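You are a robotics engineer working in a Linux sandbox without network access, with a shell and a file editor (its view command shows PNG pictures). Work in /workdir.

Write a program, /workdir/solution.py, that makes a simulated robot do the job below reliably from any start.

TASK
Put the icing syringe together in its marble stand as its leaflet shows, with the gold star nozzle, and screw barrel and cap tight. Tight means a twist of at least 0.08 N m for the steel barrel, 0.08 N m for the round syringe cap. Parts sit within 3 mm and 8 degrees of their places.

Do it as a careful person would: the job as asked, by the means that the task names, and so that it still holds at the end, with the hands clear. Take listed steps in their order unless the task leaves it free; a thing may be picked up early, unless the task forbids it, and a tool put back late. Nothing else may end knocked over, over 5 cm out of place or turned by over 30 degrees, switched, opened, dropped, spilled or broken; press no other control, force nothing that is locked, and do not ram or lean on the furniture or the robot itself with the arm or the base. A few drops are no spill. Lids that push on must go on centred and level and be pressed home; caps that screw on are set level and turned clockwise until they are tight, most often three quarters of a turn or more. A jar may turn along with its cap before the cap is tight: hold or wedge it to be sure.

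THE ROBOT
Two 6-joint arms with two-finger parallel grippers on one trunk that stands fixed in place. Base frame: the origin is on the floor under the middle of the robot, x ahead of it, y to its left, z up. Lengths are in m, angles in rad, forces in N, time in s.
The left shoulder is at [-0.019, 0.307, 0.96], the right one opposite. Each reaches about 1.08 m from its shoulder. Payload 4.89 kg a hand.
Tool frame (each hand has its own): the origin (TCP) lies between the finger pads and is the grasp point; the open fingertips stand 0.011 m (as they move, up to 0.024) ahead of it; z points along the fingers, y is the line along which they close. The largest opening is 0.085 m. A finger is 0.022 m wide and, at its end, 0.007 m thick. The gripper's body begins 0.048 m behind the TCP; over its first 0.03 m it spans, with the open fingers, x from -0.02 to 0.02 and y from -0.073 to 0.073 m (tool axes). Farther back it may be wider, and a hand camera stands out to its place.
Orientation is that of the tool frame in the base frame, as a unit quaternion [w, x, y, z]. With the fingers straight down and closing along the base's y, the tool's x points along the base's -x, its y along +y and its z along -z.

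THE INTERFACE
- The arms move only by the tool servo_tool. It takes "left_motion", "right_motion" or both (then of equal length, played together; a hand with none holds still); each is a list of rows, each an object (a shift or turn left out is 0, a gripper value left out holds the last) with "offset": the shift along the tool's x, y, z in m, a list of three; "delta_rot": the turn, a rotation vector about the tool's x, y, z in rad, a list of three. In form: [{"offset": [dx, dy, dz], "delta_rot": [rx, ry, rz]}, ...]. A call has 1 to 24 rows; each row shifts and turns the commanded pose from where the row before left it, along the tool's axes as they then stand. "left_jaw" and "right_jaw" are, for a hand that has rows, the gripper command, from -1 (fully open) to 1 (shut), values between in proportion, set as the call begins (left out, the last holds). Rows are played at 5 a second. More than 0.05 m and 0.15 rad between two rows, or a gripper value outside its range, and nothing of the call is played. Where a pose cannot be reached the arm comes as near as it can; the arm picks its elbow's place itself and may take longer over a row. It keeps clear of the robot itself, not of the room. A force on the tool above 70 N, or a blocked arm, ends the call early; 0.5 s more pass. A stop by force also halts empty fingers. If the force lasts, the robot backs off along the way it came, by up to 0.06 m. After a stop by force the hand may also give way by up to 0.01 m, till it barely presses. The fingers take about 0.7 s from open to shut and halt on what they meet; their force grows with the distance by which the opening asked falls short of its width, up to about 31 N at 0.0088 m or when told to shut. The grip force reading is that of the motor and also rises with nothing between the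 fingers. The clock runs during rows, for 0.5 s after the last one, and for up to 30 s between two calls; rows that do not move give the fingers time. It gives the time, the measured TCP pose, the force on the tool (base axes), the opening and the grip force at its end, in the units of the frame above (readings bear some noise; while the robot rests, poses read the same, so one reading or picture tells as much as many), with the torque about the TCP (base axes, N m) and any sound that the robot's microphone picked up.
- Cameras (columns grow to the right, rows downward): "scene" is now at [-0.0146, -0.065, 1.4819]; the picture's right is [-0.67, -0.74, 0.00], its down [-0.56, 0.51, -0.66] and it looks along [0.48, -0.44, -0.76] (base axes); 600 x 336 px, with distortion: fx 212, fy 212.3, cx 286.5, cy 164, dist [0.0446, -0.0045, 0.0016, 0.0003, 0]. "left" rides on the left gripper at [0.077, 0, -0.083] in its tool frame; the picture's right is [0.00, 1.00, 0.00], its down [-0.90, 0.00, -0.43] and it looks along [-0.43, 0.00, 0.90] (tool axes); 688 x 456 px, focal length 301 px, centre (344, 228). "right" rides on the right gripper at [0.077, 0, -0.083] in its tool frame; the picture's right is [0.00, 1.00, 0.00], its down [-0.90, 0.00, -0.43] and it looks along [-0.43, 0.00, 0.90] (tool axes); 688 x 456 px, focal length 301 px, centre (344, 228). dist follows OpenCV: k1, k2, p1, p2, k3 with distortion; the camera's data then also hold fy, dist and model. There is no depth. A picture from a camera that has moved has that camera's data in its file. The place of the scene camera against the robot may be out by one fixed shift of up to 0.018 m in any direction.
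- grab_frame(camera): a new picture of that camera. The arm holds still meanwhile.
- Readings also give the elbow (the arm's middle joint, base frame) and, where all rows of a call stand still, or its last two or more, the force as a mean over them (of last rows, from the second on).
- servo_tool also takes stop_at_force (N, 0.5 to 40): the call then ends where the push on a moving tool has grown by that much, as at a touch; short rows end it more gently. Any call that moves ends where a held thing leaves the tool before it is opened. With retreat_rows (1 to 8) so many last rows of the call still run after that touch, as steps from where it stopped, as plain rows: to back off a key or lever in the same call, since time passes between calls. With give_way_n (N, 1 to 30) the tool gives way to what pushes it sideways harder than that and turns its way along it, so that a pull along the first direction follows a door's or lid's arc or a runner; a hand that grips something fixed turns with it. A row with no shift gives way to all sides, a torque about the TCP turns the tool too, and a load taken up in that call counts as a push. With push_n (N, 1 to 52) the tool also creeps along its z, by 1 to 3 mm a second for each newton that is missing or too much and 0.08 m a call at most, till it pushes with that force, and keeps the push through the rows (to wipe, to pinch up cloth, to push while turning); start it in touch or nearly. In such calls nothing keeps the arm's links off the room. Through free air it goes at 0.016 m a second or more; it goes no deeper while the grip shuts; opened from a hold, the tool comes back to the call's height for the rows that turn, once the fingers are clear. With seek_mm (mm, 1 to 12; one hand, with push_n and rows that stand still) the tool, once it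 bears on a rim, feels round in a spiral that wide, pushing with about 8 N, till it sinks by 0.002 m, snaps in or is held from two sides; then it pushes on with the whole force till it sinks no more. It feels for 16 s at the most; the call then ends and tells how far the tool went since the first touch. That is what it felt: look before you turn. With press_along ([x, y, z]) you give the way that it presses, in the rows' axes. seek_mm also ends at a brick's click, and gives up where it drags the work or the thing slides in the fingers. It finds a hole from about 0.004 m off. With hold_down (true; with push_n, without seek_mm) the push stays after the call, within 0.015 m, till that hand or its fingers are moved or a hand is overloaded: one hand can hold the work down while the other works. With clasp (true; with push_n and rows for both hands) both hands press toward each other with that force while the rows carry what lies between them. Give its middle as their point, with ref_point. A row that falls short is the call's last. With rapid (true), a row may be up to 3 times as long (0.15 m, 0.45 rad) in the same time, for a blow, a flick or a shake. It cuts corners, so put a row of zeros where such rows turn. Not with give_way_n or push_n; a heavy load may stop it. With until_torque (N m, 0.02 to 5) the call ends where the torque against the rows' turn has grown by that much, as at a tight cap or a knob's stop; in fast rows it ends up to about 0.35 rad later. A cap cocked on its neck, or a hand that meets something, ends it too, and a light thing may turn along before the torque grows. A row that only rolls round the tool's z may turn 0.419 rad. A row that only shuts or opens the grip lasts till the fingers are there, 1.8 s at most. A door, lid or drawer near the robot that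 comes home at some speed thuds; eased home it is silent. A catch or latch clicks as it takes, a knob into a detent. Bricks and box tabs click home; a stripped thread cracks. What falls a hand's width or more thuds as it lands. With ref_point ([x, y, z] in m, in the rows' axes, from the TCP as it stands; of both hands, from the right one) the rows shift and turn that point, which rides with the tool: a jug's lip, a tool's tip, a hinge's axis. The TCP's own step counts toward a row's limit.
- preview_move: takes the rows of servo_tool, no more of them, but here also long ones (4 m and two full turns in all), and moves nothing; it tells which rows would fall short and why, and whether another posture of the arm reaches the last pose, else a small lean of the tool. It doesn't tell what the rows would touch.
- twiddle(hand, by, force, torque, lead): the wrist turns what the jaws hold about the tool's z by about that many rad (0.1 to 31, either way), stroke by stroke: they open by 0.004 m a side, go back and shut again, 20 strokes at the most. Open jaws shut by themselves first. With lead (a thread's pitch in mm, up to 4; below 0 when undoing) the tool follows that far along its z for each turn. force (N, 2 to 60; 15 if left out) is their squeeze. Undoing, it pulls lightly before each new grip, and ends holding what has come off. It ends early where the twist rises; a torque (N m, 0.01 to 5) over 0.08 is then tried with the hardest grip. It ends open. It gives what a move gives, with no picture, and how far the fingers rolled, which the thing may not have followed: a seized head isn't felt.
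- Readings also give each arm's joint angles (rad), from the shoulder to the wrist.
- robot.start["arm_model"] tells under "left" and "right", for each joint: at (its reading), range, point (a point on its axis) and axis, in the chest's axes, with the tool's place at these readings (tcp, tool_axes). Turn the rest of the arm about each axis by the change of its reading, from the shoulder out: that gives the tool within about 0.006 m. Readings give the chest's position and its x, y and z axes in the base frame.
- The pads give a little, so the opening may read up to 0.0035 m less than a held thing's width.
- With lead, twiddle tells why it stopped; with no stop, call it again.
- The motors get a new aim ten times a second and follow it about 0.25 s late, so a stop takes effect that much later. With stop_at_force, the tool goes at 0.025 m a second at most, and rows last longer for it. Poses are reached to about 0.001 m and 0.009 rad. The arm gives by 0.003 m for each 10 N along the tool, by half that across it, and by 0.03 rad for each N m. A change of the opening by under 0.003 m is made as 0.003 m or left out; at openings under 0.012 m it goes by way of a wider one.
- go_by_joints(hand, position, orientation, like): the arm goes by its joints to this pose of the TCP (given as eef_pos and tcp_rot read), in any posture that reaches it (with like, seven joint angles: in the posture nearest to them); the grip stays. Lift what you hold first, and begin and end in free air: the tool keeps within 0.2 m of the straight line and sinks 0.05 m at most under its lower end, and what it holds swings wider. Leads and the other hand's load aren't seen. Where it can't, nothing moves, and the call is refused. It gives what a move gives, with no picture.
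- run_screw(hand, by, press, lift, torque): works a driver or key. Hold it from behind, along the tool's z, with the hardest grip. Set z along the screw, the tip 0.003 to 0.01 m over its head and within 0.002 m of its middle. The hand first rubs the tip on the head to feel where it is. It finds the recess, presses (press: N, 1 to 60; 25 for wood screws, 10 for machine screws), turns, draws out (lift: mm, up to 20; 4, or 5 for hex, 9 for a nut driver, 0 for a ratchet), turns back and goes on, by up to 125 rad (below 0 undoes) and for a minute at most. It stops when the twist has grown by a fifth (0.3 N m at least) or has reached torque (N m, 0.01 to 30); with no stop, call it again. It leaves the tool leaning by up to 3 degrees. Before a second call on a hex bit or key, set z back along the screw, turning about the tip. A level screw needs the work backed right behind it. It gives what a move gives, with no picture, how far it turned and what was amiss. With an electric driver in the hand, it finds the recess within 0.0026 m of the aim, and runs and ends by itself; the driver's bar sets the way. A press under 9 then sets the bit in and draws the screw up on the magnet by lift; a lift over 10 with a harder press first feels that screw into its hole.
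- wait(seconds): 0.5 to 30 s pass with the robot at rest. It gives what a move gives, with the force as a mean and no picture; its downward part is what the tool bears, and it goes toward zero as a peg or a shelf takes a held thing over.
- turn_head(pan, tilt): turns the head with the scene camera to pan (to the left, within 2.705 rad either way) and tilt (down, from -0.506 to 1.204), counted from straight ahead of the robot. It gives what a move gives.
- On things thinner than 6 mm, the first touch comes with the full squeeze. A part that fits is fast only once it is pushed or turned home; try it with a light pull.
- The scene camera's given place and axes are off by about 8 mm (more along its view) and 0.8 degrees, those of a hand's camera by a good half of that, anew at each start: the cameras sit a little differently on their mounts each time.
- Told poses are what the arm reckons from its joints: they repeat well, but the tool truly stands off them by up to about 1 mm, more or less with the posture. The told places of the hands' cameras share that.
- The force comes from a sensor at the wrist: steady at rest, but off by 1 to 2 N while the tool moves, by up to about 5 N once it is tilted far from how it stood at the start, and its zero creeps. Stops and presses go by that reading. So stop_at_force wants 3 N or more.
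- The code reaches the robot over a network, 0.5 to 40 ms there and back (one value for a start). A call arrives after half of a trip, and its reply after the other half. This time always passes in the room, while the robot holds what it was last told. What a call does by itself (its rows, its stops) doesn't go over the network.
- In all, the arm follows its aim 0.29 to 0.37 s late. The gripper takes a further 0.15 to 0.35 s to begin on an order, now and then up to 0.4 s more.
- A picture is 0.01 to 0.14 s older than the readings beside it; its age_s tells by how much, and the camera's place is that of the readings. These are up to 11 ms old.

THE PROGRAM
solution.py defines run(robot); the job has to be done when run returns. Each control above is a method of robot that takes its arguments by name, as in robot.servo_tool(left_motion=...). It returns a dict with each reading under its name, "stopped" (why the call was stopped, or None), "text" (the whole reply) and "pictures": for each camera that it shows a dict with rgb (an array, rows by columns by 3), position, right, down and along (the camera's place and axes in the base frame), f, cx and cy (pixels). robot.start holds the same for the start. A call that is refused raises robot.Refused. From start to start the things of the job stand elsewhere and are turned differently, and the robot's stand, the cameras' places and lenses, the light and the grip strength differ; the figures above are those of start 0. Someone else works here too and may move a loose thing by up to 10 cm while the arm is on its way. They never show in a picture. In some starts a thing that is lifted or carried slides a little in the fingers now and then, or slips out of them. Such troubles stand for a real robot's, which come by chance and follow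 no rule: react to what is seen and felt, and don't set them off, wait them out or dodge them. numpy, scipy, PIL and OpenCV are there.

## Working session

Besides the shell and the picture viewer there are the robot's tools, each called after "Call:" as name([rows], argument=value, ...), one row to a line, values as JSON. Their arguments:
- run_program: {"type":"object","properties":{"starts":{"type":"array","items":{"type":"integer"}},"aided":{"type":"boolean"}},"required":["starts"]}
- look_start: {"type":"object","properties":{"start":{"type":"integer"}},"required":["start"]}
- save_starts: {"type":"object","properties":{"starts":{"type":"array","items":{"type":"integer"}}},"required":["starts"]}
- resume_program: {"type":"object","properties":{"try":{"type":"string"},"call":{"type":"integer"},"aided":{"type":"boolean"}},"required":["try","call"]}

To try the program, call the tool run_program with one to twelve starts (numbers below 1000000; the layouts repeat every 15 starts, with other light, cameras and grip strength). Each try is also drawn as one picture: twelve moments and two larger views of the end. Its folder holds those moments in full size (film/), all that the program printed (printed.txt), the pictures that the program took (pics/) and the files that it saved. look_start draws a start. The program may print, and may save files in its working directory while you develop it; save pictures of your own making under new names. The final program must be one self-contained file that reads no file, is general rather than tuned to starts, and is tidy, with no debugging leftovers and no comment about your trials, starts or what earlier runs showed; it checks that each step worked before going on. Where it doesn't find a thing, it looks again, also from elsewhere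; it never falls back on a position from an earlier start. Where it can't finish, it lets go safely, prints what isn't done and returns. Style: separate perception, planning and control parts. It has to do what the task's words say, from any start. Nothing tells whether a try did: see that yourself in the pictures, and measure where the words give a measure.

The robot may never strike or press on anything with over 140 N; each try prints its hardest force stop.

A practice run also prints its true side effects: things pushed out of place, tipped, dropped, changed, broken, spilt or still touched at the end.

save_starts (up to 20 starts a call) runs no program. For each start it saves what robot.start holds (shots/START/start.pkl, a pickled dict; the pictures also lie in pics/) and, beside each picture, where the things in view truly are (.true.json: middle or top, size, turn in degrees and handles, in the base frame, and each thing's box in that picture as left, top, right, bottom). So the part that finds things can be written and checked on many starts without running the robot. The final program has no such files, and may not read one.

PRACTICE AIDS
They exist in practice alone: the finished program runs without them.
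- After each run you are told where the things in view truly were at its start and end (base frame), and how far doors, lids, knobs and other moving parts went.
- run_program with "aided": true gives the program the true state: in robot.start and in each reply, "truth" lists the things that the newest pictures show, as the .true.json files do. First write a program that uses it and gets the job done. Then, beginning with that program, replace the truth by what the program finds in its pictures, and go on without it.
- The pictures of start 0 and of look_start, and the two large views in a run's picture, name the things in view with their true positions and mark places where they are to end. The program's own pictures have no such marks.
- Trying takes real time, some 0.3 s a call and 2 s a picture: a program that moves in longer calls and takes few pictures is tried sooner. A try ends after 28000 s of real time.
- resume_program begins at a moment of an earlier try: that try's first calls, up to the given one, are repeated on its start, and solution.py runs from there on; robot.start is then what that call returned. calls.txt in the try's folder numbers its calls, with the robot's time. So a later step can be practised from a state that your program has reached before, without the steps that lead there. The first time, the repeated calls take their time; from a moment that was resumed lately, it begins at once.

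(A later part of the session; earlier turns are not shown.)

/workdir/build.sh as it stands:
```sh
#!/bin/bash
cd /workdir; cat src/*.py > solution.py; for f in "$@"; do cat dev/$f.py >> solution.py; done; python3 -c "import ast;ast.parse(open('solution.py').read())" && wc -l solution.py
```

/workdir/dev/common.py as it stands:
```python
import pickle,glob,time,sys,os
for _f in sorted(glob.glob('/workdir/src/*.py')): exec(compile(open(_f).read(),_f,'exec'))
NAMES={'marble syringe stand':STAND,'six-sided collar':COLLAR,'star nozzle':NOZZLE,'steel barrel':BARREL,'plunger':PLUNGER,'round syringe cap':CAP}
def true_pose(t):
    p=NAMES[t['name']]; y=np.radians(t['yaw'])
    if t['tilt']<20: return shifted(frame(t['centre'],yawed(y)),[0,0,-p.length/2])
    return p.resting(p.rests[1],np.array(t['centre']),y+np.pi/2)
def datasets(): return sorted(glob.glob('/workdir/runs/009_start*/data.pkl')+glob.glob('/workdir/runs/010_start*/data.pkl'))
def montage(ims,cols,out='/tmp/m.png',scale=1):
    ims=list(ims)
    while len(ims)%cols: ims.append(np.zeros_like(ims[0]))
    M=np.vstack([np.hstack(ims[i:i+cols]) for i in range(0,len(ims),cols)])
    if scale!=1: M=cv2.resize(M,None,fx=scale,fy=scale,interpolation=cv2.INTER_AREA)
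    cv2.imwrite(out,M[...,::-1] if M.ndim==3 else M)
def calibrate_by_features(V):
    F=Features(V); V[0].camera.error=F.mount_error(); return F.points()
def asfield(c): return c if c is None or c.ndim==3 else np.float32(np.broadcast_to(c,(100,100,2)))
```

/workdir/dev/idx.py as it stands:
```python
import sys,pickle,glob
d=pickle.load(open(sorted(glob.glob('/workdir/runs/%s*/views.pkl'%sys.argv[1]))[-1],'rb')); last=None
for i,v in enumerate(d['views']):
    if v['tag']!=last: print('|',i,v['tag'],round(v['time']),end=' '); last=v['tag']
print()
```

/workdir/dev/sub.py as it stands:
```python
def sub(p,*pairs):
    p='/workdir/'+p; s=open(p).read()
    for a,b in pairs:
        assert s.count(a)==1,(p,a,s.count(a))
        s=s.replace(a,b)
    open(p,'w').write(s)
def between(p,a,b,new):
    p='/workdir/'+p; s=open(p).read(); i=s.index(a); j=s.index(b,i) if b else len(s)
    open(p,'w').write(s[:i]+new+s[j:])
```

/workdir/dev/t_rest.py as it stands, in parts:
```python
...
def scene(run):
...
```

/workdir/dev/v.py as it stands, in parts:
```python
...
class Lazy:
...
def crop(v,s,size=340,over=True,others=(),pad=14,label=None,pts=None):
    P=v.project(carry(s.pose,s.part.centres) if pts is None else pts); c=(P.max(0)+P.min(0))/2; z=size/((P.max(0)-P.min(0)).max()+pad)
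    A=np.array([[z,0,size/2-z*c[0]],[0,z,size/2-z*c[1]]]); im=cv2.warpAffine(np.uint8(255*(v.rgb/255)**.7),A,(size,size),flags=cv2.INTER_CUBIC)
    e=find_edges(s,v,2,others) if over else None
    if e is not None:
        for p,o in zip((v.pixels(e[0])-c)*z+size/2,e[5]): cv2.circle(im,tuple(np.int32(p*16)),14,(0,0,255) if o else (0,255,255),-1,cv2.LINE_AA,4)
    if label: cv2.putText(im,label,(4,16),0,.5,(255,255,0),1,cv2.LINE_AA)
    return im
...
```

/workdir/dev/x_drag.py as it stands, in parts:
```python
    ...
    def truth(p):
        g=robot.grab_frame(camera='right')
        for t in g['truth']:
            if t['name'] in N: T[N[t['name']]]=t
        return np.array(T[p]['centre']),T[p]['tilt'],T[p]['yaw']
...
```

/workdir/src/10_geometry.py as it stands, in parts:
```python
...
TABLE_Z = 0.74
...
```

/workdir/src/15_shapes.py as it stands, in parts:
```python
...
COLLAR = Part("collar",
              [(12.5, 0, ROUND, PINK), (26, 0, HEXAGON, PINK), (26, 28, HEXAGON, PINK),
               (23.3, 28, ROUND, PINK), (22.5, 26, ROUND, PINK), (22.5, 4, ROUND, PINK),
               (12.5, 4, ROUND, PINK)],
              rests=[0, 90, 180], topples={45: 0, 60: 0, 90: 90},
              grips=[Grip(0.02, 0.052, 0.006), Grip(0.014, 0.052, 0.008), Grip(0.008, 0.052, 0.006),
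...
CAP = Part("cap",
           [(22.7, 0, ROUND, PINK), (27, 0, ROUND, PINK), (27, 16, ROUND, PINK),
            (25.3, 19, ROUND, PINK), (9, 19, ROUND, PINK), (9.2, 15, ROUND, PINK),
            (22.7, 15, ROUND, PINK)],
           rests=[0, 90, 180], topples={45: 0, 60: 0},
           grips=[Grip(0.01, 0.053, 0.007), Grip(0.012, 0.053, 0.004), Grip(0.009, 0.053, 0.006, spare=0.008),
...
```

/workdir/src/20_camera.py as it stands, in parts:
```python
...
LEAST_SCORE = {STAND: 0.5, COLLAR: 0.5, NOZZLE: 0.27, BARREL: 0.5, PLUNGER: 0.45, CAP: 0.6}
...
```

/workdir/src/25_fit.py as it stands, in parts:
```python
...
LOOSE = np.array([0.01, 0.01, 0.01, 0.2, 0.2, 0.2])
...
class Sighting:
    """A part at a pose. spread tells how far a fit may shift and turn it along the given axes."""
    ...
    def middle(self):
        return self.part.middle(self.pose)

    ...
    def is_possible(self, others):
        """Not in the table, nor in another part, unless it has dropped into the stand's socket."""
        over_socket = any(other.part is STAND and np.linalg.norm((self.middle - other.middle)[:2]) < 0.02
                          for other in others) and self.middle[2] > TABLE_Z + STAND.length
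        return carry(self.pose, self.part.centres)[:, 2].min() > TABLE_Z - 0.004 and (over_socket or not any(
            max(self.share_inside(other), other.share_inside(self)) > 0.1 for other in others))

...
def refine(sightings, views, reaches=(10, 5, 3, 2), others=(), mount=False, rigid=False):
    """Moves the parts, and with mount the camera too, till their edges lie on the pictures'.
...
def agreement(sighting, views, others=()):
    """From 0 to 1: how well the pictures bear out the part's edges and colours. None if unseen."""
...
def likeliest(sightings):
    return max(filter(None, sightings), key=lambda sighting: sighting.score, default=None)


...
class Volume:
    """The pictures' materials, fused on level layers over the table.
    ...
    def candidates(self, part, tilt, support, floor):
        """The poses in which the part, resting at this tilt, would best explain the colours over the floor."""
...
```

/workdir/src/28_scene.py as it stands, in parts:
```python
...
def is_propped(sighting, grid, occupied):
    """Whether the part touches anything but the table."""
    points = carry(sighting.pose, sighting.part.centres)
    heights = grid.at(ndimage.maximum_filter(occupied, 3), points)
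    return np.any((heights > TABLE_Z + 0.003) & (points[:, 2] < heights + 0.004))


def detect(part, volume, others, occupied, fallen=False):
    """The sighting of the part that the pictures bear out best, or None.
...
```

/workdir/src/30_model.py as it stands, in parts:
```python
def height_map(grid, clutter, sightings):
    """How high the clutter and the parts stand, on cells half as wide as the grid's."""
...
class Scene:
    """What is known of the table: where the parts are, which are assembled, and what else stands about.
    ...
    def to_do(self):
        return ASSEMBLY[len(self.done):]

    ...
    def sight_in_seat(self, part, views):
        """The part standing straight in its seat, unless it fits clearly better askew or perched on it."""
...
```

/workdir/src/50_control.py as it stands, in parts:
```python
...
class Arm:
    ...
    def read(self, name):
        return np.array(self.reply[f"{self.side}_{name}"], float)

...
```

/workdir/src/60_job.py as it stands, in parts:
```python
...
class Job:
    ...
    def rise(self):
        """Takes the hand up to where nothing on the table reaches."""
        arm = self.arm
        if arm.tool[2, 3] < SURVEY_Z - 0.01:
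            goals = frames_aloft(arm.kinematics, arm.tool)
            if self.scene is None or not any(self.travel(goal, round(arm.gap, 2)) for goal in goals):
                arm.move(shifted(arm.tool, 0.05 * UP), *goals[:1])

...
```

Call:
run_program(starts=[152,153,154,155,156,157], aided=true)

```text
start 152: the program ran to its end; ended at 399 s after 217 calls; force stops 0; side effects: syringe barrel on the floor; picture: runs/038_start152/film.png
truly, at the start (base frame, m): marble syringe stand middle [0.676, 0.025, 0.765], turned 132.0 degrees; six-sided collar middle [0.535, 0.097, 0.754], turned 128.0 degrees; star nozzle middle [0.681, 0.261, 0.759], turned -81.0 degrees; plunger middle [0.866, 0.042, 0.809], turned -31.0 degrees; steel barrel middle [0.85, -0.078, 0.762], turned 37.0 degrees; round syringe cap middle [0.497, -0.016, 0.749], turned -143.0 degrees; plain nozzle middle [0.633, 0.194, 0.767], turned -45.0 degrees; icing syringe leaflet middle [0.903, 0.25, 0.873], turned -48.0 degrees; nozzle block middle [0.612, 0.173, 0.758], turned -45.0 degrees
truly, at the end (base frame, m): marble syringe stand middle [0.676, 0.025, 0.765], turned 132.0 degrees; six-sided collar middle [0.675, 0.025, 0.79], turned 71.0 degrees; star nozzle middle [0.675, 0.026, 0.771], turned -100.0 degrees; plunger middle [0.866, 0.042, 0.809], turned -31.0 degrees; steel barrel middle [0.747, 0.178, 0.022], turned 14.0 degrees; round syringe cap middle [0.497, -0.016, 0.749], turned -143.0 degrees; icing syringe leaflet middle [0.903, 0.25, 0.873], turned -48.0 degrees; small red velvet cake middle [0.993, -0.187, 0.787], turned -45.0 degrees; plain nozzle middle [0.633, 0.194, 0.767], turned -45.0 degrees; nozzle block middle [0.612, 0.173,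 0.758], turned -45.0 degrees; hulled strawberry middle [0.846, -0.245, 0.761], turned 165.0 degrees; hulled strawberry middle [0.884, -0.283, 0.761], turned -125.0 degrees; hulled strawberry middle [0.803, -0.287, 0.761], turned -45.0 degrees
Looking again: forced drop of the barrel.
Giving up: the barrel can't be found.
Not done: barrel, plunger, cap.

start 153: the program ran to its end; ended at 898 s after 502 calls; force stops 0; side effects: syringe cap on the floor; picture: runs/038_start153/film.png
truly, at the start (base frame, m): marble syringe stand middle [0.653, -0.517, 0.765], turned -94.0 degrees; six-sided collar middle [0.515, -0.518, 0.754], turned -11.0 degrees; star nozzle middle [0.515, -0.378, 0.759], turned 64.0 degrees; plunger middle [0.779, -0.626, 0.809], turned 44.0 degrees; steel barrel middle [0.78, -0.473, 0.762], turned -60.0 degrees; round syringe cap middle [0.505, -0.63, 0.749], turned 165.0 degrees; hulled strawberry middle [0.515, -0.821, 0.761], turned -90.0 degrees; hulled strawberry middle [0.575, -0.821, 0.761], turned 120.0 degrees; nozzle block middle [0.705, -0.36, 0.758], turned -90.0 degrees; plain nozzle middle [0.735, -0.36, 0.767], turned -90.0 degrees
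truly, at the end (base frame, m): marble syringe stand middle [0.653, -0.517, 0.765], turned -94.0 degrees; six-sided collar middle [0.653, -0.517, 0.79], turned 25.0 degrees; star nozzle middle [0.653, -0.517, 0.771], turned 51.0 degrees; plunger middle [0.654, -0.517, 0.86], turned -105.0 degrees; steel barrel middle [0.653, -0.517, 0.833], turned 100.0 degrees; icing syringe leaflet middle [0.946, -0.535, 0.873], turned -90.0 degrees; plain nozzle middle [0.735, -0.36, 0.767], turned -90.0 degrees; nozzle block middle [0.705, -0.36, 0.758], turned -90.0 degrees
Looking again: forced drop of the barrel.
Looking again: forced drop of the plunger.
Looking again: the plunger slipped out of the fingers.
Looking again: the plunger does not go in.
Looking again: forced drop of the cap.
Giving up: the cap can't be found.
Not done: cap.

start 154: the program ran to its end; ended at 811 s after 457 calls; force stops 0; side effects: none; picture: runs/038_start154/film.png
truly, at the start (base frame, m): marble syringe stand middle [0.81, -0.008, 0.765], turned -36.0 degrees; six-sided collar middle [0.617, 0.063, 0.754], turned -87.0 degrees; star nozzle middle [0.774, 0.154, 0.759], turned -35.0 degrees; plunger middle [0.884, 0.07, 0.809], turned -75.0 degrees; steel barrel middle [0.547, -0.027, 0.762], turned 106.0 degrees; round syringe cap middle [0.877, -0.108, 0.749], turned 112.0 degrees; plain nozzle middle [0.704, 0.194, 0.767], turned -45.0 degrees; nozzle block middle [0.682, 0.173, 0.758], turned -45.0 degrees; icing syringe leaflet middle [0.97, 0.205, 0.873], turned -43.0 degrees; hulled strawberry middle [0.874, -0.287, 0.761], turned -45.0 degrees; hulled strawberry middle [0.916, -0.245, 0.761], turned 165.0 degrees
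truly, at the end (base frame, m): marble syringe stand middle [0.81, -0.008, 0.765], turned -36.0 degrees; six-sided collar middle [0.809, -0.008, 0.79], turned -39.0 degrees; star nozzle middle [0.809, -0.008, 0.771], turned -53.0 degrees; plunger middle [0.809, -0.009, 0.86], turned -131.0 degrees; steel barrel middle [0.809, -0.008, 0.833], turned -24.0 degrees; round syringe cap middle [0.809, -0.008, 0.881], turned 164.0 degrees; plain nozzle middle [0.704, 0.194, 0.767], turned -45.0 degrees; nozzle block middle [0.682, 0.173, 0.758], turned -45.0 degrees; icing syringe leaflet middle [0.97, 0.205, 0.873], turned -43.0 degrees; hulled strawberry middle [0.916, -0.245, 0.761], turned 165.0 degrees; hulled strawberry middle [0.874, -0.287, 0.761], turned -45.0 degrees; hulled strawberry middle [0.955, -0.283, 0.761], turned -125.0 degrees; small red velvet cake middle [1.064, -0.187, 0.787], turned -45.0 degrees; hulled strawberry middle [0.912, -0.325, 0.761], turned 25.0 degrees
Looking again: forced drop of the collar.
Looking again: forced drop of the star nozzle.
Looking again: forced drop of the plunger.
Looking again: forced drop of the cap.
The syringe is assembled; barrel and cap are tight.

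start 155: the program ran to its end; ended at 624 s after 333 calls; force stops 0; side effects: none; picture: runs/038_start155/film.png
truly, at the start (base frame, m): marble syringe stand middle [0.567, -0.481, 0.765], turned 175.0 degrees; six-sided collar middle [0.429, -0.379, 0.754], turned 151.0 degrees; star nozzle middle [0.534, -0.374, 0.759], turned -85.0 degrees; plunger middle [0.72, -0.669, 0.809], turned 23.0 degrees; steel barrel middle [0.423, -0.559, 0.762], turned -61.0 degrees; round syringe cap middle [0.52, -0.635, 0.749], turned 180.0 degrees; nozzle block middle [0.655, -0.36, 0.758], turned -90.0 degrees; plain nozzle middle [0.685, -0.36, 0.767], turned -90.0 degrees
truly, at the end (base frame, m): marble syringe stand middle [0.567, -0.481, 0.765], turned 175.0 degrees; six-sided collar middle [0.567, -0.481, 0.79], turned 173.0 degrees; star nozzle middle [0.567, -0.482, 0.771], turned -145.0 degrees; plunger middle [0.566, -0.481, 0.86], turned -28.0 degrees; steel barrel middle [0.567, -0.481, 0.833], turned -53.0 degrees; round syringe cap middle [0.567, -0.481, 0.881], turned -77.0 degrees; plain nozzle middle [0.685, -0.36, 0.767], turned -90.0 degrees; nozzle block middle [0.655, -0.36, 0.758], turned -90.0 degrees; icing syringe leaflet middle [0.894, -0.564, 0.873], turned -91.0 degrees; hulled strawberry middle [0.525, -0.821, 0.761], turned 120.0 degrees
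Looking again: forced drop of the plunger.
Looking again: forced drop of the cap.
The syringe is assembled; barrel and cap are tight.

start 156: the program ran to its end; ended at 596 s after 326 calls; force stops 0; side effects: none; picture: runs/038_start156/film.png
truly, at the start (base frame, m): marble syringe stand middle [0.784, 0.032, 0.765], turned 148.0 degrees; six-sided collar middle [0.612, 0.021, 0.754], turned 41.0 degrees; star nozzle middle [0.737, 0.135, 0.759], turned 131.0 degrees; plunger middle [0.902, -0.177, 0.809], turned -169.0 degrees; steel barrel middle [0.668, -0.073, 0.762], turned -6.0 degrees; round syringe cap middle [0.503, 0.033, 0.749], turned 11.0 degrees; plain nozzle middle [0.668, 0.159, 0.767], turned -45.0 degrees; nozzle block middle [0.647, 0.138, 0.758], turned -45.0 degrees; hulled strawberry middle [0.839, -0.322, 0.761], turned -45.0 degrees; hulled strawberry middle [0.881, -0.28, 0.761], turned 165.0 degrees; hulled strawberry middle [0.877, -0.361, 0.761], turned 25.0 degrees; icing syringe leaflet middle [0.928, 0.178, 0.873], turned -41.0 degrees; strawberry plate middle [0.898, -0.339, 0.744], turned -45.0 degrees; hulled strawberry middle [0.919, -0.318, 0.761], turned -125.0 degrees
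truly, at the end (base frame, m): marble syringe stand middle [0.784, 0.032, 0.765], turned 148.0 degrees; six-sided collar middle [0.784, 0.032, 0.79], turned -36.0 degrees; star nozzle middle [0.784, 0.032, 0.771], turned -18.0 degrees; plunger middle [0.784, 0.032, 0.86], turned -164.0 degrees; steel barrel middle [0.784, 0.032, 0.833], turned -20.0 degrees; round syringe cap middle [0.784, 0.032, 0.881], turned -177.0 degrees; plain nozzle middle [0.668, 0.159, 0.767], turned -45.0 degrees; nozzle block middle [0.647, 0.138, 0.758], turned -45.0 degrees; icing syringe leaflet middle [0.928, 0.178, 0.873], turned -41.0 degrees; hulled strawberry middle [0.881, -0.28, 0.761], turned 165.0 degrees
Looking again: forced drop of the collar.
Looking again: forced drop of the star nozzle.
The syringe is assembled; barrel and cap are tight.

start 157: the program ran to its end; ended at 292 s after 151 calls; force stops 0; side effects: none; picture: runs/038_start157/film.png
truly, at the start (base frame, m): marble syringe stand middle [0.846, -0.17, 0.765], turned 114.0 degrees; six-sided collar middle [0.618, -0.01, 0.754], turned -71.0 degrees; star nozzle middle [0.611, 0.107, 0.759], turned 128.0 degrees; plunger middle [0.871, -0.005, 0.809], turned -96.0 degrees; steel barrel middle [0.85, 0.133, 0.762], turned 125.0 degrees; round syringe cap middle [0.742, -0.056, 0.749], turned 120.0 degrees; hulled strawberry middle [0.909, -0.322, 0.761], turned -45.0 degrees; hulled strawberry middle [0.952, -0.28, 0.761], turned 165.0 degrees; hulled strawberry middle [0.948, -0.36, 0.761], turned 25.0 degrees; plain nozzle middle [0.739, 0.159, 0.767], turned -45.0 degrees; strawberry plate middle [0.969, -0.339, 0.744], turned -45.0 degrees; hulled strawberry middle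 [0.99, -0.318, 0.761], turned -125.0 degrees; nozzle block middle [0.718, 0.138, 0.758], turned -45.0 degrees; hulled strawberry middle [0.986, -0.398, 0.761], turned 95.0 degrees; hulled strawberry middle [1.028, -0.356, 0.761], turned -55.0 degrees
truly, at the end (base frame, m): marble syringe stand middle [0.846, -0.17, 0.765], turned 114.0 degrees; six-sided collar middle [0.749, -0.092, 0.765], turned 141.0 degrees; star nozzle middle [0.611, 0.107, 0.759], turned 128.0 degrees; plunger middle [0.871, -0.005, 0.809], turned -96.0 degrees; steel barrel middle [0.85, 0.133, 0.762], turned 125.0 degrees; round syringe cap middle [0.742, -0.054, 0.749], turned 119.0 degrees; icing syringe leaflet middle [1.053, 0.181, 0.873], turned -51.0 degrees; plain nozzle middle [0.739, 0.159, 0.767], turned -45.0 degrees; nozzle block middle [0.718, 0.138, 0.758], turned -45.0 degrees; small red velvet cake middle [1.1, -0.222, 0.787], turned -45.0 degrees; hulled strawberry middle [0.952, -0.28, 0.761], turned 165.0 degrees; hulled strawberry middle [0.909, -0.322, 0.761], turned -45.0 degrees; hulled strawberry middle [0.99, -0.318, 0.761], turned -125.0 degrees; strawberry plate middle [0.969, -0.339, 0.744], turned -45.0 degrees; hulled strawberry middle [0.948, -0.36, 0.761], turned 25.0 degrees
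Looking again: forced drop of the collar.
Giving up: the collar can't be found.
Not done: collar, star nozzle, barrel, plunger, cap.
```

```bash
cd /workdir && cp old/solution_036.py solution.py; tail -22 runs/038_start157/log.txt | cut -c1-220; cat dev/v.py | head -40; python3 dev/idx.py 038_start157 | tail -30 | cut -c1-200
```

```text
 106.8 PREVIEW survey  (row 7: joint 3 at its end (1 is at the shoulder); short by 0.008 m and 0.157 rad; another
 106.8 PREVIEW survey  (row 8: joint 3 at its end (1 is at the shoulder); short by 0.006 m and 0.14 rad; another 
 106.8 PREVIEW survey  (row 10: joint 3 at its end (1 is at the shoulder); short by 0.02 m and 0.244 rad; another
 154.5 assembly survey  | and 0.83 [1.7, -0.1, -0.0]
 154.5 inseat collar 15 0.00 off [-0.2, 0.2, 3.4] tilt 0.00 err [98.5, -77.9, 28.4] 154
 154.5 identify 15 | zle 0.47 t0 [0.9, 0.2, 0.5] T0 | rel 0.64 t90 [0.7, -0.0, -0.1] T90 | ger 0.81 t0 [0.9, 0.7, 0.0] T0 | cap 0.75 t0 [1.1, 0.3, 0.5] T0
 154.5 PREVIEW survey  (row 4: joint 3 at its end (1 is at the shoulder); short by 0.005 m and 0.07 rad; another 
 154.5 PREVIEW survey  (row 5: joint 3 at its end (1 is at the shoulder); short by 0.016 m and 0.192 rad; another
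 154.5 PREVIEW survey  (row 4: joint 3 at its end (1 is at the shoulder); short by 0.015 m and 0.192 rad; another
 154.5 PREVIEW survey  (row 5: joint 3 at its end (1 is at the shoulder); short by 0.016 m and 0.244 rad; another
 154.5 PREVIEW survey  (row 5: joint 3 at its end (1 is at the shoulder); short by 0.008 m and 0.122 rad; another
 154.5 PREVIEW survey  (row 3: joint 3 at its end (1 is at the shoulder); short by 0.003 m and 0.07 rad; another 
 206.4 assembly survey  | and 0.87 [1.4, 0.0, -0.0]
 206.4 inseat collar 14 0.00 off [-0.2, 0.1, 2.9] tilt 0.00 err [98.2, -77.9, 27.9] 154
 206.4 identify 14 | zle 0.54 t0 [0.5, 0.1, 0.5] T0 | rel 0.64 t89 [0.4, 0.1, -0.1] T90 | ger 0.79 t0 [0.6, 0.8, 0.0] T0 | cap 0.75 t0 [1.1, 0.3, 0.5] T0
 206.4 PREVIEW survey  (row 9: joint 3 at its end (1 is at the shoulder); short by 0.012 m and 0.192 rad; another
 206.4 PREVIEW survey  (row 10: joint 3 at its end (1 is at the shoulder); short by 0.008 m and 0.14 rad; another
 206.4 PREVIEW survey  (row 11: joint 3 at its end (1 is at the shoulder); short by 0.006 m and 0.122 rad; anothe
 261.3 assembly survey  | and 0.86 [1.4, -0.1, -0.0]
 261.3 inseat collar 15 0.00 off [0.2, 0.3, 2.4] tilt 0.00 err [98.6, -77.8, 27.4] 154
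 261.3 identify 15 | zle 0.51 t0 [0.6, 0.1, 0.5] T0 | rel 0.66 t90 [0.5, -0.1, -0.1] T90 | ger 0.79 t0 [0.6, 0.7, 0.0] T0 | cap 0.74 t0 [0.8, 0.5, 0.5] T0
 292.4 END cpu 144.94 42 pictures
# viewer: python3 dev/v.py RUN i j k ... [-o] (overlay of beliefs) [-c cols] [-s scale]
import sys
exec(open('/workdir/dev/common.py').read())
def loadrun(r):
    f=r if r.endswith('.pkl') else sorted(glob.glob('/workdir/runs/%s*/views.pkl'%r))[-1]
    d=pickle.load(open(f,'rb')); V=[]
    col={v['side']:v['colour'] for v in d['views'] if v['colour'] is not None}
    return d,col
class Lazy:
    def __init__(s,r,final=False):
        s.d,s.col=loadrun(r); s.c={}; s.raw=s.d['views']; s.final=final
    def __len__(s): return len(s.raw)
    def __getitem__(s,i):
        if isinstance(i,slice): return [s[j] for j in range(len(s))[i]]
        if i not in s.c:
            v=s.raw[i]; err=v['error']
            if s.final or not err.any(): err=[w for w in s.raw if w['side']==v['side']][-1]['error']
            V=View(v['pic'],Camera(err.copy(),asfield(s.col.get(v['side']))),v['tool'],v['gap']); V.tag=v['tag']; V.time=v['time']
            V.truth={NAMES[t['name']]:t for t in v['truth']}; P={p.name:p for p in NAMES.values()}
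            V.seen={P[n]:Sighting(P[n],q) for n,q in v['seen'].items()}; s.c[i]=V
        return s.c[i]
def draw(v,sightings=(),gamma=.75,label=None):
    im=np.uint8(255*(v.rgb/255)**gamma).copy()
    for s in sightings:
        e=find_edges(s,v,2,sightings)
        if e is not None:
            for p,o in zip(v.pixels(e[0]),e[5]): cv2.circle(im,tuple(np.int32(p*16)),16,(0,0,255) if o else (0,255,255),-1,cv2.LINE_AA,4)
    if label: cv2.putText(im,label,(4,18),0,.6,(255,255,0),2)
    return im
def crop(v,s,size=340,over=True,others=(),pad=14,label=None,pts=None):
    P=v.project(carry(s.pose,s.part.centres) if pts is None else pts); c=(P.max(0)+P.min(0))/2; z=size/((P.max(0)-P.min(0)).max()+pad)
    A=np.array([[z,0,size/2-z*c[0]],[0,z,size/2-z*c[1]]]); im=cv2.warpAffine(np.uint8(255*(v.rgb/255)**.7),A,(size,size),flags=cv2.INTER_CUBIC)
    e=find_edges(s,v,2,others) if over else None
    if e is not None:
        for p,o in zip((v.pixels(e[0])-c)*z+size/2,e[5]): cv2.circle(im,tuple(np.int32(p*16)),14,(0,0,255) if o else (0,255,255),-1,cv2.LINE_AA,4)
    if label: cv2.putText(im,label,(4,16),0,.5,(255,255,0),1,cv2.LINE_AA)
    return im
if __name__=='__main__':
    a=sys.argv[1:]; opt=lambda k,d:(lambda i:(a.pop(i),a.pop(i))[1])(a.index(k)) if k in a else d
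    cols=int(opt('-c',2)); sc=float(opt('-s',1)); over='-o' in a; a=[x for x in a if x!='-o']
| 0 find_work  7 | 1 survey  12 | 11 pick collar 62 | 14 survey  88 
```

```bash
cd /workdir && cat > /tmp/a.py <<'EOF'
exec(open('/workdir/dev/v.py').read().split("if __name__")[0])
L=Lazy('038_start157'); V=L[14:21]
for v in V: print(v.time,v.tag)
t=[v.truth[COLLAR] for v in V if COLLAR in v.truth][-1]; print(t)
c=np.array([0.749,-0.08,0.76]); pts=c+np.array(list(itertools.product((-.05,.05),(-.05,.05),(-.02,.02))))
ims=[crop(v,None,300,False,pts=pts) for v in L[14:22]]
cv2.imwrite('/tmp/m.png',np.vstack([np.hstack(ims[:4]),np.hstack(ims[4:])])[...,::-1])
seen=L[22].seen; others=list(seen.values()); print([p.name for p in seen])
sc=Scene(np.array([0.75,-0.05])); vol=Volume(V,sc.grid)
occ=height_map(sc.grid,sc.empty,others)[::2,::2]
for fallen in (False,True):
    b=detect(COLLAR,vol,others,occ,fallen); print(fallen,b and (b.score,b.middle,np.degrees(b.tilt)))
b=detect(COLLAR,vol,[o for o in others if o.part is not CAP],occ,True); print(b and (b.score,b.middle,np.degrees(b.tilt)))
for tilt in (133,155,180):
    for h in (0,):
        for pose in vol.candidates(COLLAR,tilt,TABLE_Z+h,occ):
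            s=Sighting(COLLAR,pose,LOOSE); refine([s],V,others=others)
            print(tilt,h,COLLAR.middle(pose).round(3),s.middle.round(3),np.degrees(s.tilt).round(),round(agreement(s,V,others) or 0,2),s.is_possible(others),is_propped(s,sc.grid,occ))
EOF
python3 /tmp/a.py
```

```text
87.8 survey 
90.6 survey 
93.8 survey 
96.6 survey 
98.4 survey 
101.0 survey 
104.0 survey 
{'name': 'six-sided collar', 'centre': [0.749, -0.092, 0.765], 'size': [0.06, 0.052, 0.028], 'yaw': 141.0, 'tilt': 154, 'foot_top_z': [0.735, 0.794]}
['stand', 'star nozzle', 'barrel', 'plunger', 'cap']
False (np.float64(0.44030819232405716), array([ 0.74782195, -0.09234242,  0.76599996]), np.float64(90.00000093900418))
True (np.float64(0.8407241802180032), array([ 0.75047668, -0.09167313,  0.76434577]), np.float64(152.07685417870889))
(np.float64(0.8416423893395484), array([ 0.75044696, -0.09165527,  0.76437343]), np.float64(152.02776237878686))
133 0 [ 0.75  -0.095  0.769] [ 0.751 -0.092  0.764] 152.0 0.9 True True
155 0 [ 0.75  -0.09   0.764] [ 0.751 -0.092  0.764] 152.0 0.9 True True
180 0 [ 0.75  -0.08   0.754] [ 0.75  -0.088  0.761] 163.0 0.43 False True
```

View /tmp/m.png

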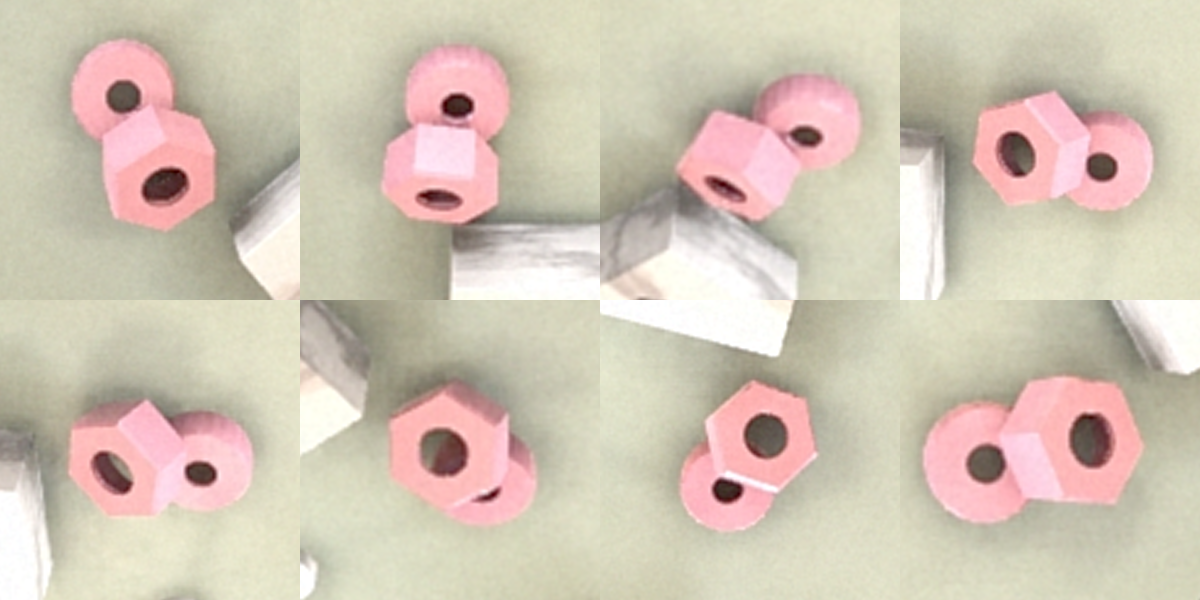

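```bash
cd /workdir && cat > /tmp/e.py <<'EOF'
exec(open('/workdir/dev/sub.py').read())
between('src/30_model.py','''        for part in self.to_do:
            others, is_next''','''    def stand_is_there''','''        for part in self.to_do:
            if not self.accept(self.search(part, volume)) and part in earlier and part is not self.to_do[0]:
                self.seen[part] = earlier[part]  # Still to be kept clear of; it is measured before it is taken.
        if self.to_do and self.fixtures is not self.empty:
            part = self.to_do[0]  # Only this one has been handled, so it may be in its seat or on any other thing.
            self.accept(likeliest([self.seen.get(part), self.sight_in_seat(part, volume.views),
                                   self.search(part, volume, fallen=True)]))

    def search(self, part, volume, fallen=False):
        others = self.others(part)
        return detect(part, volume, others, height_map(self.grid, self.fixtures, others)[::2, ::2], fallen)

    def accept(self, sighting):
        """Notes the sighting if the pictures bear it out well enough. Tells whether they do."""
        if sighting is None or sighting.score < LEAST_SCORE[sighting.part]:
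            return False
        self.seen[sighting.part] = sighting
        return True

''')
EOF
python3 /tmp/e.py; cat dev/resume3.py dev/stress.py; grep -n "grab_frame" runs/038_start157/calls.txt | sed -n 12,17p; sed -n 50,66p runs/038_start157/calls.txt | cut -c1-150; grep -n -B12 -A6 "does not go in" runs/038_start153/log.txt | cut -c1-190
```

```text
# ---- resume with collar, nozzle and barrel done (development only) ----
_fw=Job.find_work
def _fw2(self):
    self.arm=self.arms[0]; self.rise(); self.scene=Scene(np.array([.6,-.5])); self.scene.done=[COLLAR,NOZZLE,BARREL]
Job.find_work=_fw2

# ---- forced drops (development only) ----
_rng=None; _dropped=set(); _deliver=Job.deliver
def _dl(self,transfer):
    global _rng
    arm,part=self.arm,self.load.part
    if _rng is None: _rng=np.random.default_rng(int(abs(arm.robot.start['pictures']['right']['rgb'].sum()))%100000)
    if part not in _dropped and transfer.final:
        _dropped.add(part)
        way=carry_route(Terrain(self.scene,part),transfer,arm.tool,self.load.in_hand)
        if way and _rng.random()<_PDROP:
            path=arm.kinematics.path([arm.tool,*way]); u=_rng.uniform(.25,1); k=max(int(u*(len(path)-1)),2)
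            arm.play(path[1:k+1][::-1][::2][::-1]); arm.set_gap(min(arm.gap+.02,.085)); arm.robot.wait(seconds=1.)
            _l('FORCED DROP',part.name,'u %.2f'%u,arm.tool[:3,3]*1000)
            raise Mishap('forced drop of the '+part.name)
    return _deliver(self,transfer)
Job.deliver=_dl
_PDROP=.7
39:39 62.6 s grab_frame
41:41 67.0 s grab_frame
43:43 69.2 s grab_frame
53:53 87.9 s grab_frame
56:56 90.7 s grab_frame
59:59 93.8 s grab_frame
50 83.3 s servo_tool
51 83.3 s preview_move
52 87.8 s servo_tool
53 87.9 s grab_frame
54 87.9 s preview_move
55 90.6 s servo_tool
56 90.7 s grab_frame
57 90.7 s preview_move
58 93.8 s servo_tool
59 93.8 s grab_frame
60 93.9 s preview_move
61 96.6 s servo_tool
62 96.6 s grab_frame
63 96.7 s preview_move
64 98.4 s servo_tool
65 98.4 s grab_frame
66 98.5 s preview_move
141- 565.0   servo 24 stop_ stop tcp [659.2, -508.3, 1011.7] F [2.3, -1.2, 3.9] tw -0.081 q6 0.00 g 15.6 
142- 565.0 lower False foot-target [-0.9, 0.5, 97.5] F [2.3, -1.2, 3.9]
143- 566.0 inhand plunger 0.82 d [0.2, -0.2, 0.2] rot [0.0, -0.0, 0.0] true [-1.9, 0.4, 5.9]
144- 566.0 assembly transfer plu | and None [1.2, 0.7, 0.0] | lar None [0.9, 0.2, 0.0] | zle None [1.0, -0.2, 0.5] | rel None [1.3, 0.3, -0.2]
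145- 569.0   servo 24 stop_ stop tcp [660.7, -508.1, 1011.7] F [3.1, -1.3, 4.3] tw -0.078 q6 0.00 g 15.6 
146- 586.2   servo 3 push_+seek_+press  tcp [660.4, -508.2, 1010.7] F [3.1, 0.0, 10.4] tw 0.009 q6 0.01 g 15.2 
147- 587.2   servo 24 stop_ stop tcp [660.5, -508.7, 1010.4] F [2.2, -1.0, 3.1] tw -0.030 q6 0.01 g 15.2 
148- 587.2 lower False foot-target [0.1, -0.4, 96.4] F [2.2, -1.0, 3.1]
149- 588.2 inhand plunger 0.81 d [2.3, -0.1, -2.8] rot [0.0, -0.1, -0.0] true [-0.9, 0.8, 6.0]
150- 588.2 assembly transfer plu | and None [1.2, 0.7, 0.0] | lar None [0.9, 0.2, 0.0] | zle None [1.0, -0.2, 0.5] | rel None [1.3, 0.3, -0.2]
151- 591.2   servo 24 stop_ stop tcp [659.0, -510.5, 1010.7] F [3.0, -0.8, 4.2] tw -0.111 q6 -0.01 g 15.2 
152- 591.2 lower False foot-target [1.0, 0.9, 98.9] F [3.0, -0.8, 4.2]
153: 592.2 MISHAP in transfer plunger the plunger does not go in TRUE [0.647, -0.525, 0.962] 1
154- 600.0 inhand plunger 0.82 d [-4.4, -0.5, 9.7] rot [-0.0, -0.1, 0.0] true [-2.7, -0.2, 9.1]
155- 603.7   servo 8 stop_ stop tcp [464.0, -411.8, 766.4] F [-0.2, 0.2, 0.5] tw 0.002 q6 -0.53 g 15.2 
156- 603.7 lower True foot-target [0.2, 0.2, 1.5] F [-0.2, 0.2, 0.5]
157- 611.0   servo 13 stop_  tcp [454.1, -413.5, 885.5] F [0.1, -0.2, -0.5] tw -0.013 q6 -0.54 g 37.2 
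158- 637.8 assembly survey  | and 0.88 [0.9, 0.7, 0.0] | lar 0.52 [0.6, 0.2, 0.0] | zle 0.56 [0.7, -0.2, 0.5] | rel 0.59 [0.9, 0.3, -0.2]
159- 637.8 inseat plunger 8 0.04 off [-0.5, -0.4, -3.0] tilt 0.00 err [133.5, -118.1, 103.0] 95
```

```bash
cd /workdir && sed -n 112,141p runs/038_start153/log.txt | grep -v PREVIEW | cut -c1-170; sed -n 160,185p runs/038_start153/log.txt | grep -E "TRANSFER|inhand|lower|grip" | cut -c1-170
cat > dev/resume0.py <<'EOF'

# ---- resume with nothing done, after a fall (development only) ----
_fw=Job.find_work
def _fw2(self):
    self.arm=self.arms[0]; self.rise(); self.scene=Scene(np.array([.75,-.03])); self.scene.fixtures=self.scene.empty.copy()
Job.find_work=_fw2
EOF
./build.sh debug resume0
```

```text
 472.6 lower True foot-target [-0.9, -0.6, -0.0] F [0.1, -0.2, 1.0]
 477.3 TRANSFER plunger right g3 final [0.0, 0.0, 5.0] [54.5, -0.0, -90.0]
 477.3 track plunger pick plu 0.43 [1.1, 2.6, 0.5] at [512.1, -393.4]
 482.6   servo 18 stop_  tcp [453.1, -392.6, 767.5] F [-0.2, -0.1, 0.1] tw 0.009 q6 -0.28 g 25.2 
 482.6 track plunger pick plu 0.87 [0.5, 1.1, 0.5] at [511.5, -394.9]
 484.0 grip plunger g 15.6 F [-0.4, -0.1, 0.1] tw 0.018
 484.0 inhand plunger 0.83 d [-2.4, 0.7, 3.3] rot [-0.0, -0.0, 0.0] true [0.6, 0.5, 0.4]
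 486.7 MISHAP in transfer plunger the plunger slipped out of the fingers TRUE [0.519, -0.401, 0.754] 95
 491.3   servo 13 stop_  tcp [522.4, -405.3, 903.1] F [-0.3, 0.7, 0.9] tw -0.016 q6 -0.42 g 12.0 
 518.2 assembly survey  | and 0.90 [1.2, 0.7, 0.0] | lar 0.53 [0.9, 0.2, 0.0] | zle 0.54 [0.0, -0.2, 0.5] | rel 0.59 [1.3, 0.3, -0.2]
 518.2 inseat plunger 8 0.04 off [1.4, -3.1, 1.6] tilt 0.00 err [136.7, -118.9, 107.6] 95
 518.2 identify 8 | ger 0.81 t94 [0.9, 0.5, -0.5] T95 | cap 0.93 t0 [0.2, 0.2, 0.5] T0
 518.2 survey cam [0.6, 6.3, -2.9, 1.2, 0.7, 7.1] stand [1.2, 0.7, 0.0] cpu 95.52
 541.5 TRANSFER plunger right g3 final [10.9, 0.0, 5.0] [54.4, -0.0, -90.0]
 541.5 track plunger pick plu 0.80 [1.2, -0.4, -0.5] at [520.2, -401.4]
 545.8   servo 18 stop_  tcp [462.2, -412.6, 766.9] F [-0.3, -0.2, 0.2] tw 0.017 q6 -0.54 g 25.6 
 545.8 track plunger pick plu 0.80 [1.3, -1.2, -0.5] at [520.3, -402.2]
 547.3 grip plunger g 16.0 F [0.0, -0.2, 0.2] tw 0.016
 547.3 inhand plunger 0.88 d [-1.5, -0.6, 2.5] rot [0.0, -0.0, -0.0] true [1.0, 0.9, -0.6]
 554.0 inhand plunger 0.82 d [2.8, 0.7, -7.2] rot [0.0, -0.0, 0.0] true [1.6, 1.6, -2.3]
 554.0 assembly transfer plu | and None [1.2, 0.7, 0.0] | lar None [0.9, 0.2, 0.0] | zle None [0.0, -0.2, 0.5] | rel None [1.3, 0.3, -0.2]
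 557.1   servo 24 stop_ stop tcp [660.9, -507.7, 1011.6] F [2.4, -1.1, 4.0] tw -0.079 q6 0.00 g 15.6 
 557.1 lower False foot-target [-0.1, -0.2, 96.8] F [2.4, -1.1, 4.0]
 558.1 inhand plunger 0.76 d [3.0, -0.2, -5.0] rot [0.0, -0.1, -0.0] true [-0.8, 0.1, 5.0]
 558.1 assembly transfer plu | and None [1.2, 0.7, 0.0] | lar None [0.9, 0.2, 0.0] | zle None [0.0, -0.2, 0.5] | rel None [1.3, 0.3, -0.2]
 561.0   servo 24 stop_ stop tcp [657.9, -511.3, 1011.6] F [2.6, -1.2, 4.1] tw -0.107 q6 0.00 g 15.6 
 561.0 lower False foot-target [0.1, 0.3, 99.7] F [2.6, -1.2, 4.1]
 562.0 inhand plunger 0.74 d [-2.4, 0.3, 3.6] rot [0.0, -0.1, 0.0] true [-4.2, 1.3, 9.7]
 562.0 assembly transfer plu | and None [1.2, 0.7, 0.0] | lar None [0.9, 0.2, 0.0] | zle None [1.0, -0.2, 0.5] | rel None [1.3, 0.3, -0.2]
 565.0   servo 24 stop_ stop tcp [659.2, -508.3, 1011.7] F [2.3, -1.2, 3.9] tw -0.081 q6 0.00 g 15.6 
 664.0 TRANSFER plunger right g3 final [11.3, 0.0, 5.0] [54.5, -0.0, -90.0]
 669.8 grip plunger g 15.6 F [-0.2, -0.4, 0.3] tw 0.007
 669.8 inhand plunger 0.89 d [-1.5, -0.5, 2.5] rot [0.0, -0.0, 0.0] true [0.4, -0.2, -0.6]
 676.5 inhand plunger 0.75 d [-1.3, 0.7, -0.5] rot [-0.0, 0.0, -0.0] true [1.6, 1.0, -2.4]
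 685.0 lower True foot-target [1.0, -0.4, 0.2] F [2.1, -1.2, 3.7]
 711.8 TRANSFER cap right g1 final [3.0, -0.0, -0.0] [9.4, 0.0, 0.0]
 718.4 grip cap g 54.0 F [-0.2, 0.0, -0.1] tw 0.000
 718.4 inhand cap 0.85 d [-0.4, -0.2, 0.5] rot [-0.0, 0.0, 0.0] true [1.0, 0.5, -0.5]
2099 solution.py
```

Call:
resume_program(try="038_start157", call=53, aided=true)

```text
start 157: the program ran to its end; ended at 659 s after 314 calls; force stops 0; side effects: none; picture: runs/039_start157/film.png
truly, at the start (base frame, m): marble syringe stand middle [0.846, -0.17, 0.765], turned 114.0 degrees; six-sided collar middle [0.618, -0.01, 0.754], turned -71.0 degrees; star nozzle middle [0.611, 0.107, 0.759], turned 128.0 degrees; plunger middle [0.871, -0.005, 0.809], turned -96.0 degrees; steel barrel middle [0.85, 0.133, 0.762], turned 125.0 degrees; round syringe cap middle [0.742, -0.056, 0.749], turned 120.0 degrees; hulled strawberry middle [0.909, -0.322, 0.761], turned -45.0 degrees; hulled strawberry middle [0.952, -0.28, 0.761], turned 165.0 degrees; hulled strawberry middle [0.948, -0.36, 0.761], turned 25.0 degrees; plain nozzle middle [0.739, 0.159, 0.767], turned -45.0 degrees; strawberry plate middle [0.969, -0.339, 0.744], turned -45.0 degrees; hulled strawberry middle [0.99, -0.318, 0.761], turned -125.0 degrees; nozzle block middle [0.718, 0.138, 0.758], turned -45.0 degrees; hulled strawberry middle [0.986, -0.398, 0.761], turned 95.0 degrees; hulled strawberry middle [1.028, -0.356, 0.761], turned -55.0 degrees
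truly, at the end (base frame, m): marble syringe stand middle [0.846, -0.17, 0.765], turned 114.0 degrees; six-sided collar middle [0.846, -0.17, 0.79], turned 171.0 degrees; star nozzle middle [0.846, -0.17, 0.771], turned 72.0 degrees; plunger middle [0.846, -0.17, 0.86], turned -100.0 degrees; steel barrel middle [0.846, -0.17, 0.833], turned 110.0 degrees; round syringe cap middle [0.846, -0.17, 0.881], turned -88.0 degrees; hulled strawberry middle [0.909, -0.322, 0.761], turned -45.0 degrees; hulled strawberry middle [0.952, -0.28, 0.761], turned 165.0 degrees; hulled strawberry middle [0.948, -0.36, 0.761], turned 25.0 degrees; hulled strawberry middle [0.99, -0.318, 0.761], turned -125.0 degrees; strawberry plate middle [0.969, -0.339, 0.744], turned -45.0 degrees; hulled strawberry middle [0.986, -0.398, 0.761], turned 95.0 degrees; hulled strawberry middle [1.028, -0.356, 0.761], turned -55.0 degrees; small red velvet cake middle [1.1, -0.222, 0.787], turned -45.0 degrees
Looking again: the star nozzle is no longer where it was.
The syringe is assembled; barrel and cap are tight.
```

```bash
cd /workdir; ./build.sh debug stress
```

```text
2111 solution.py
```

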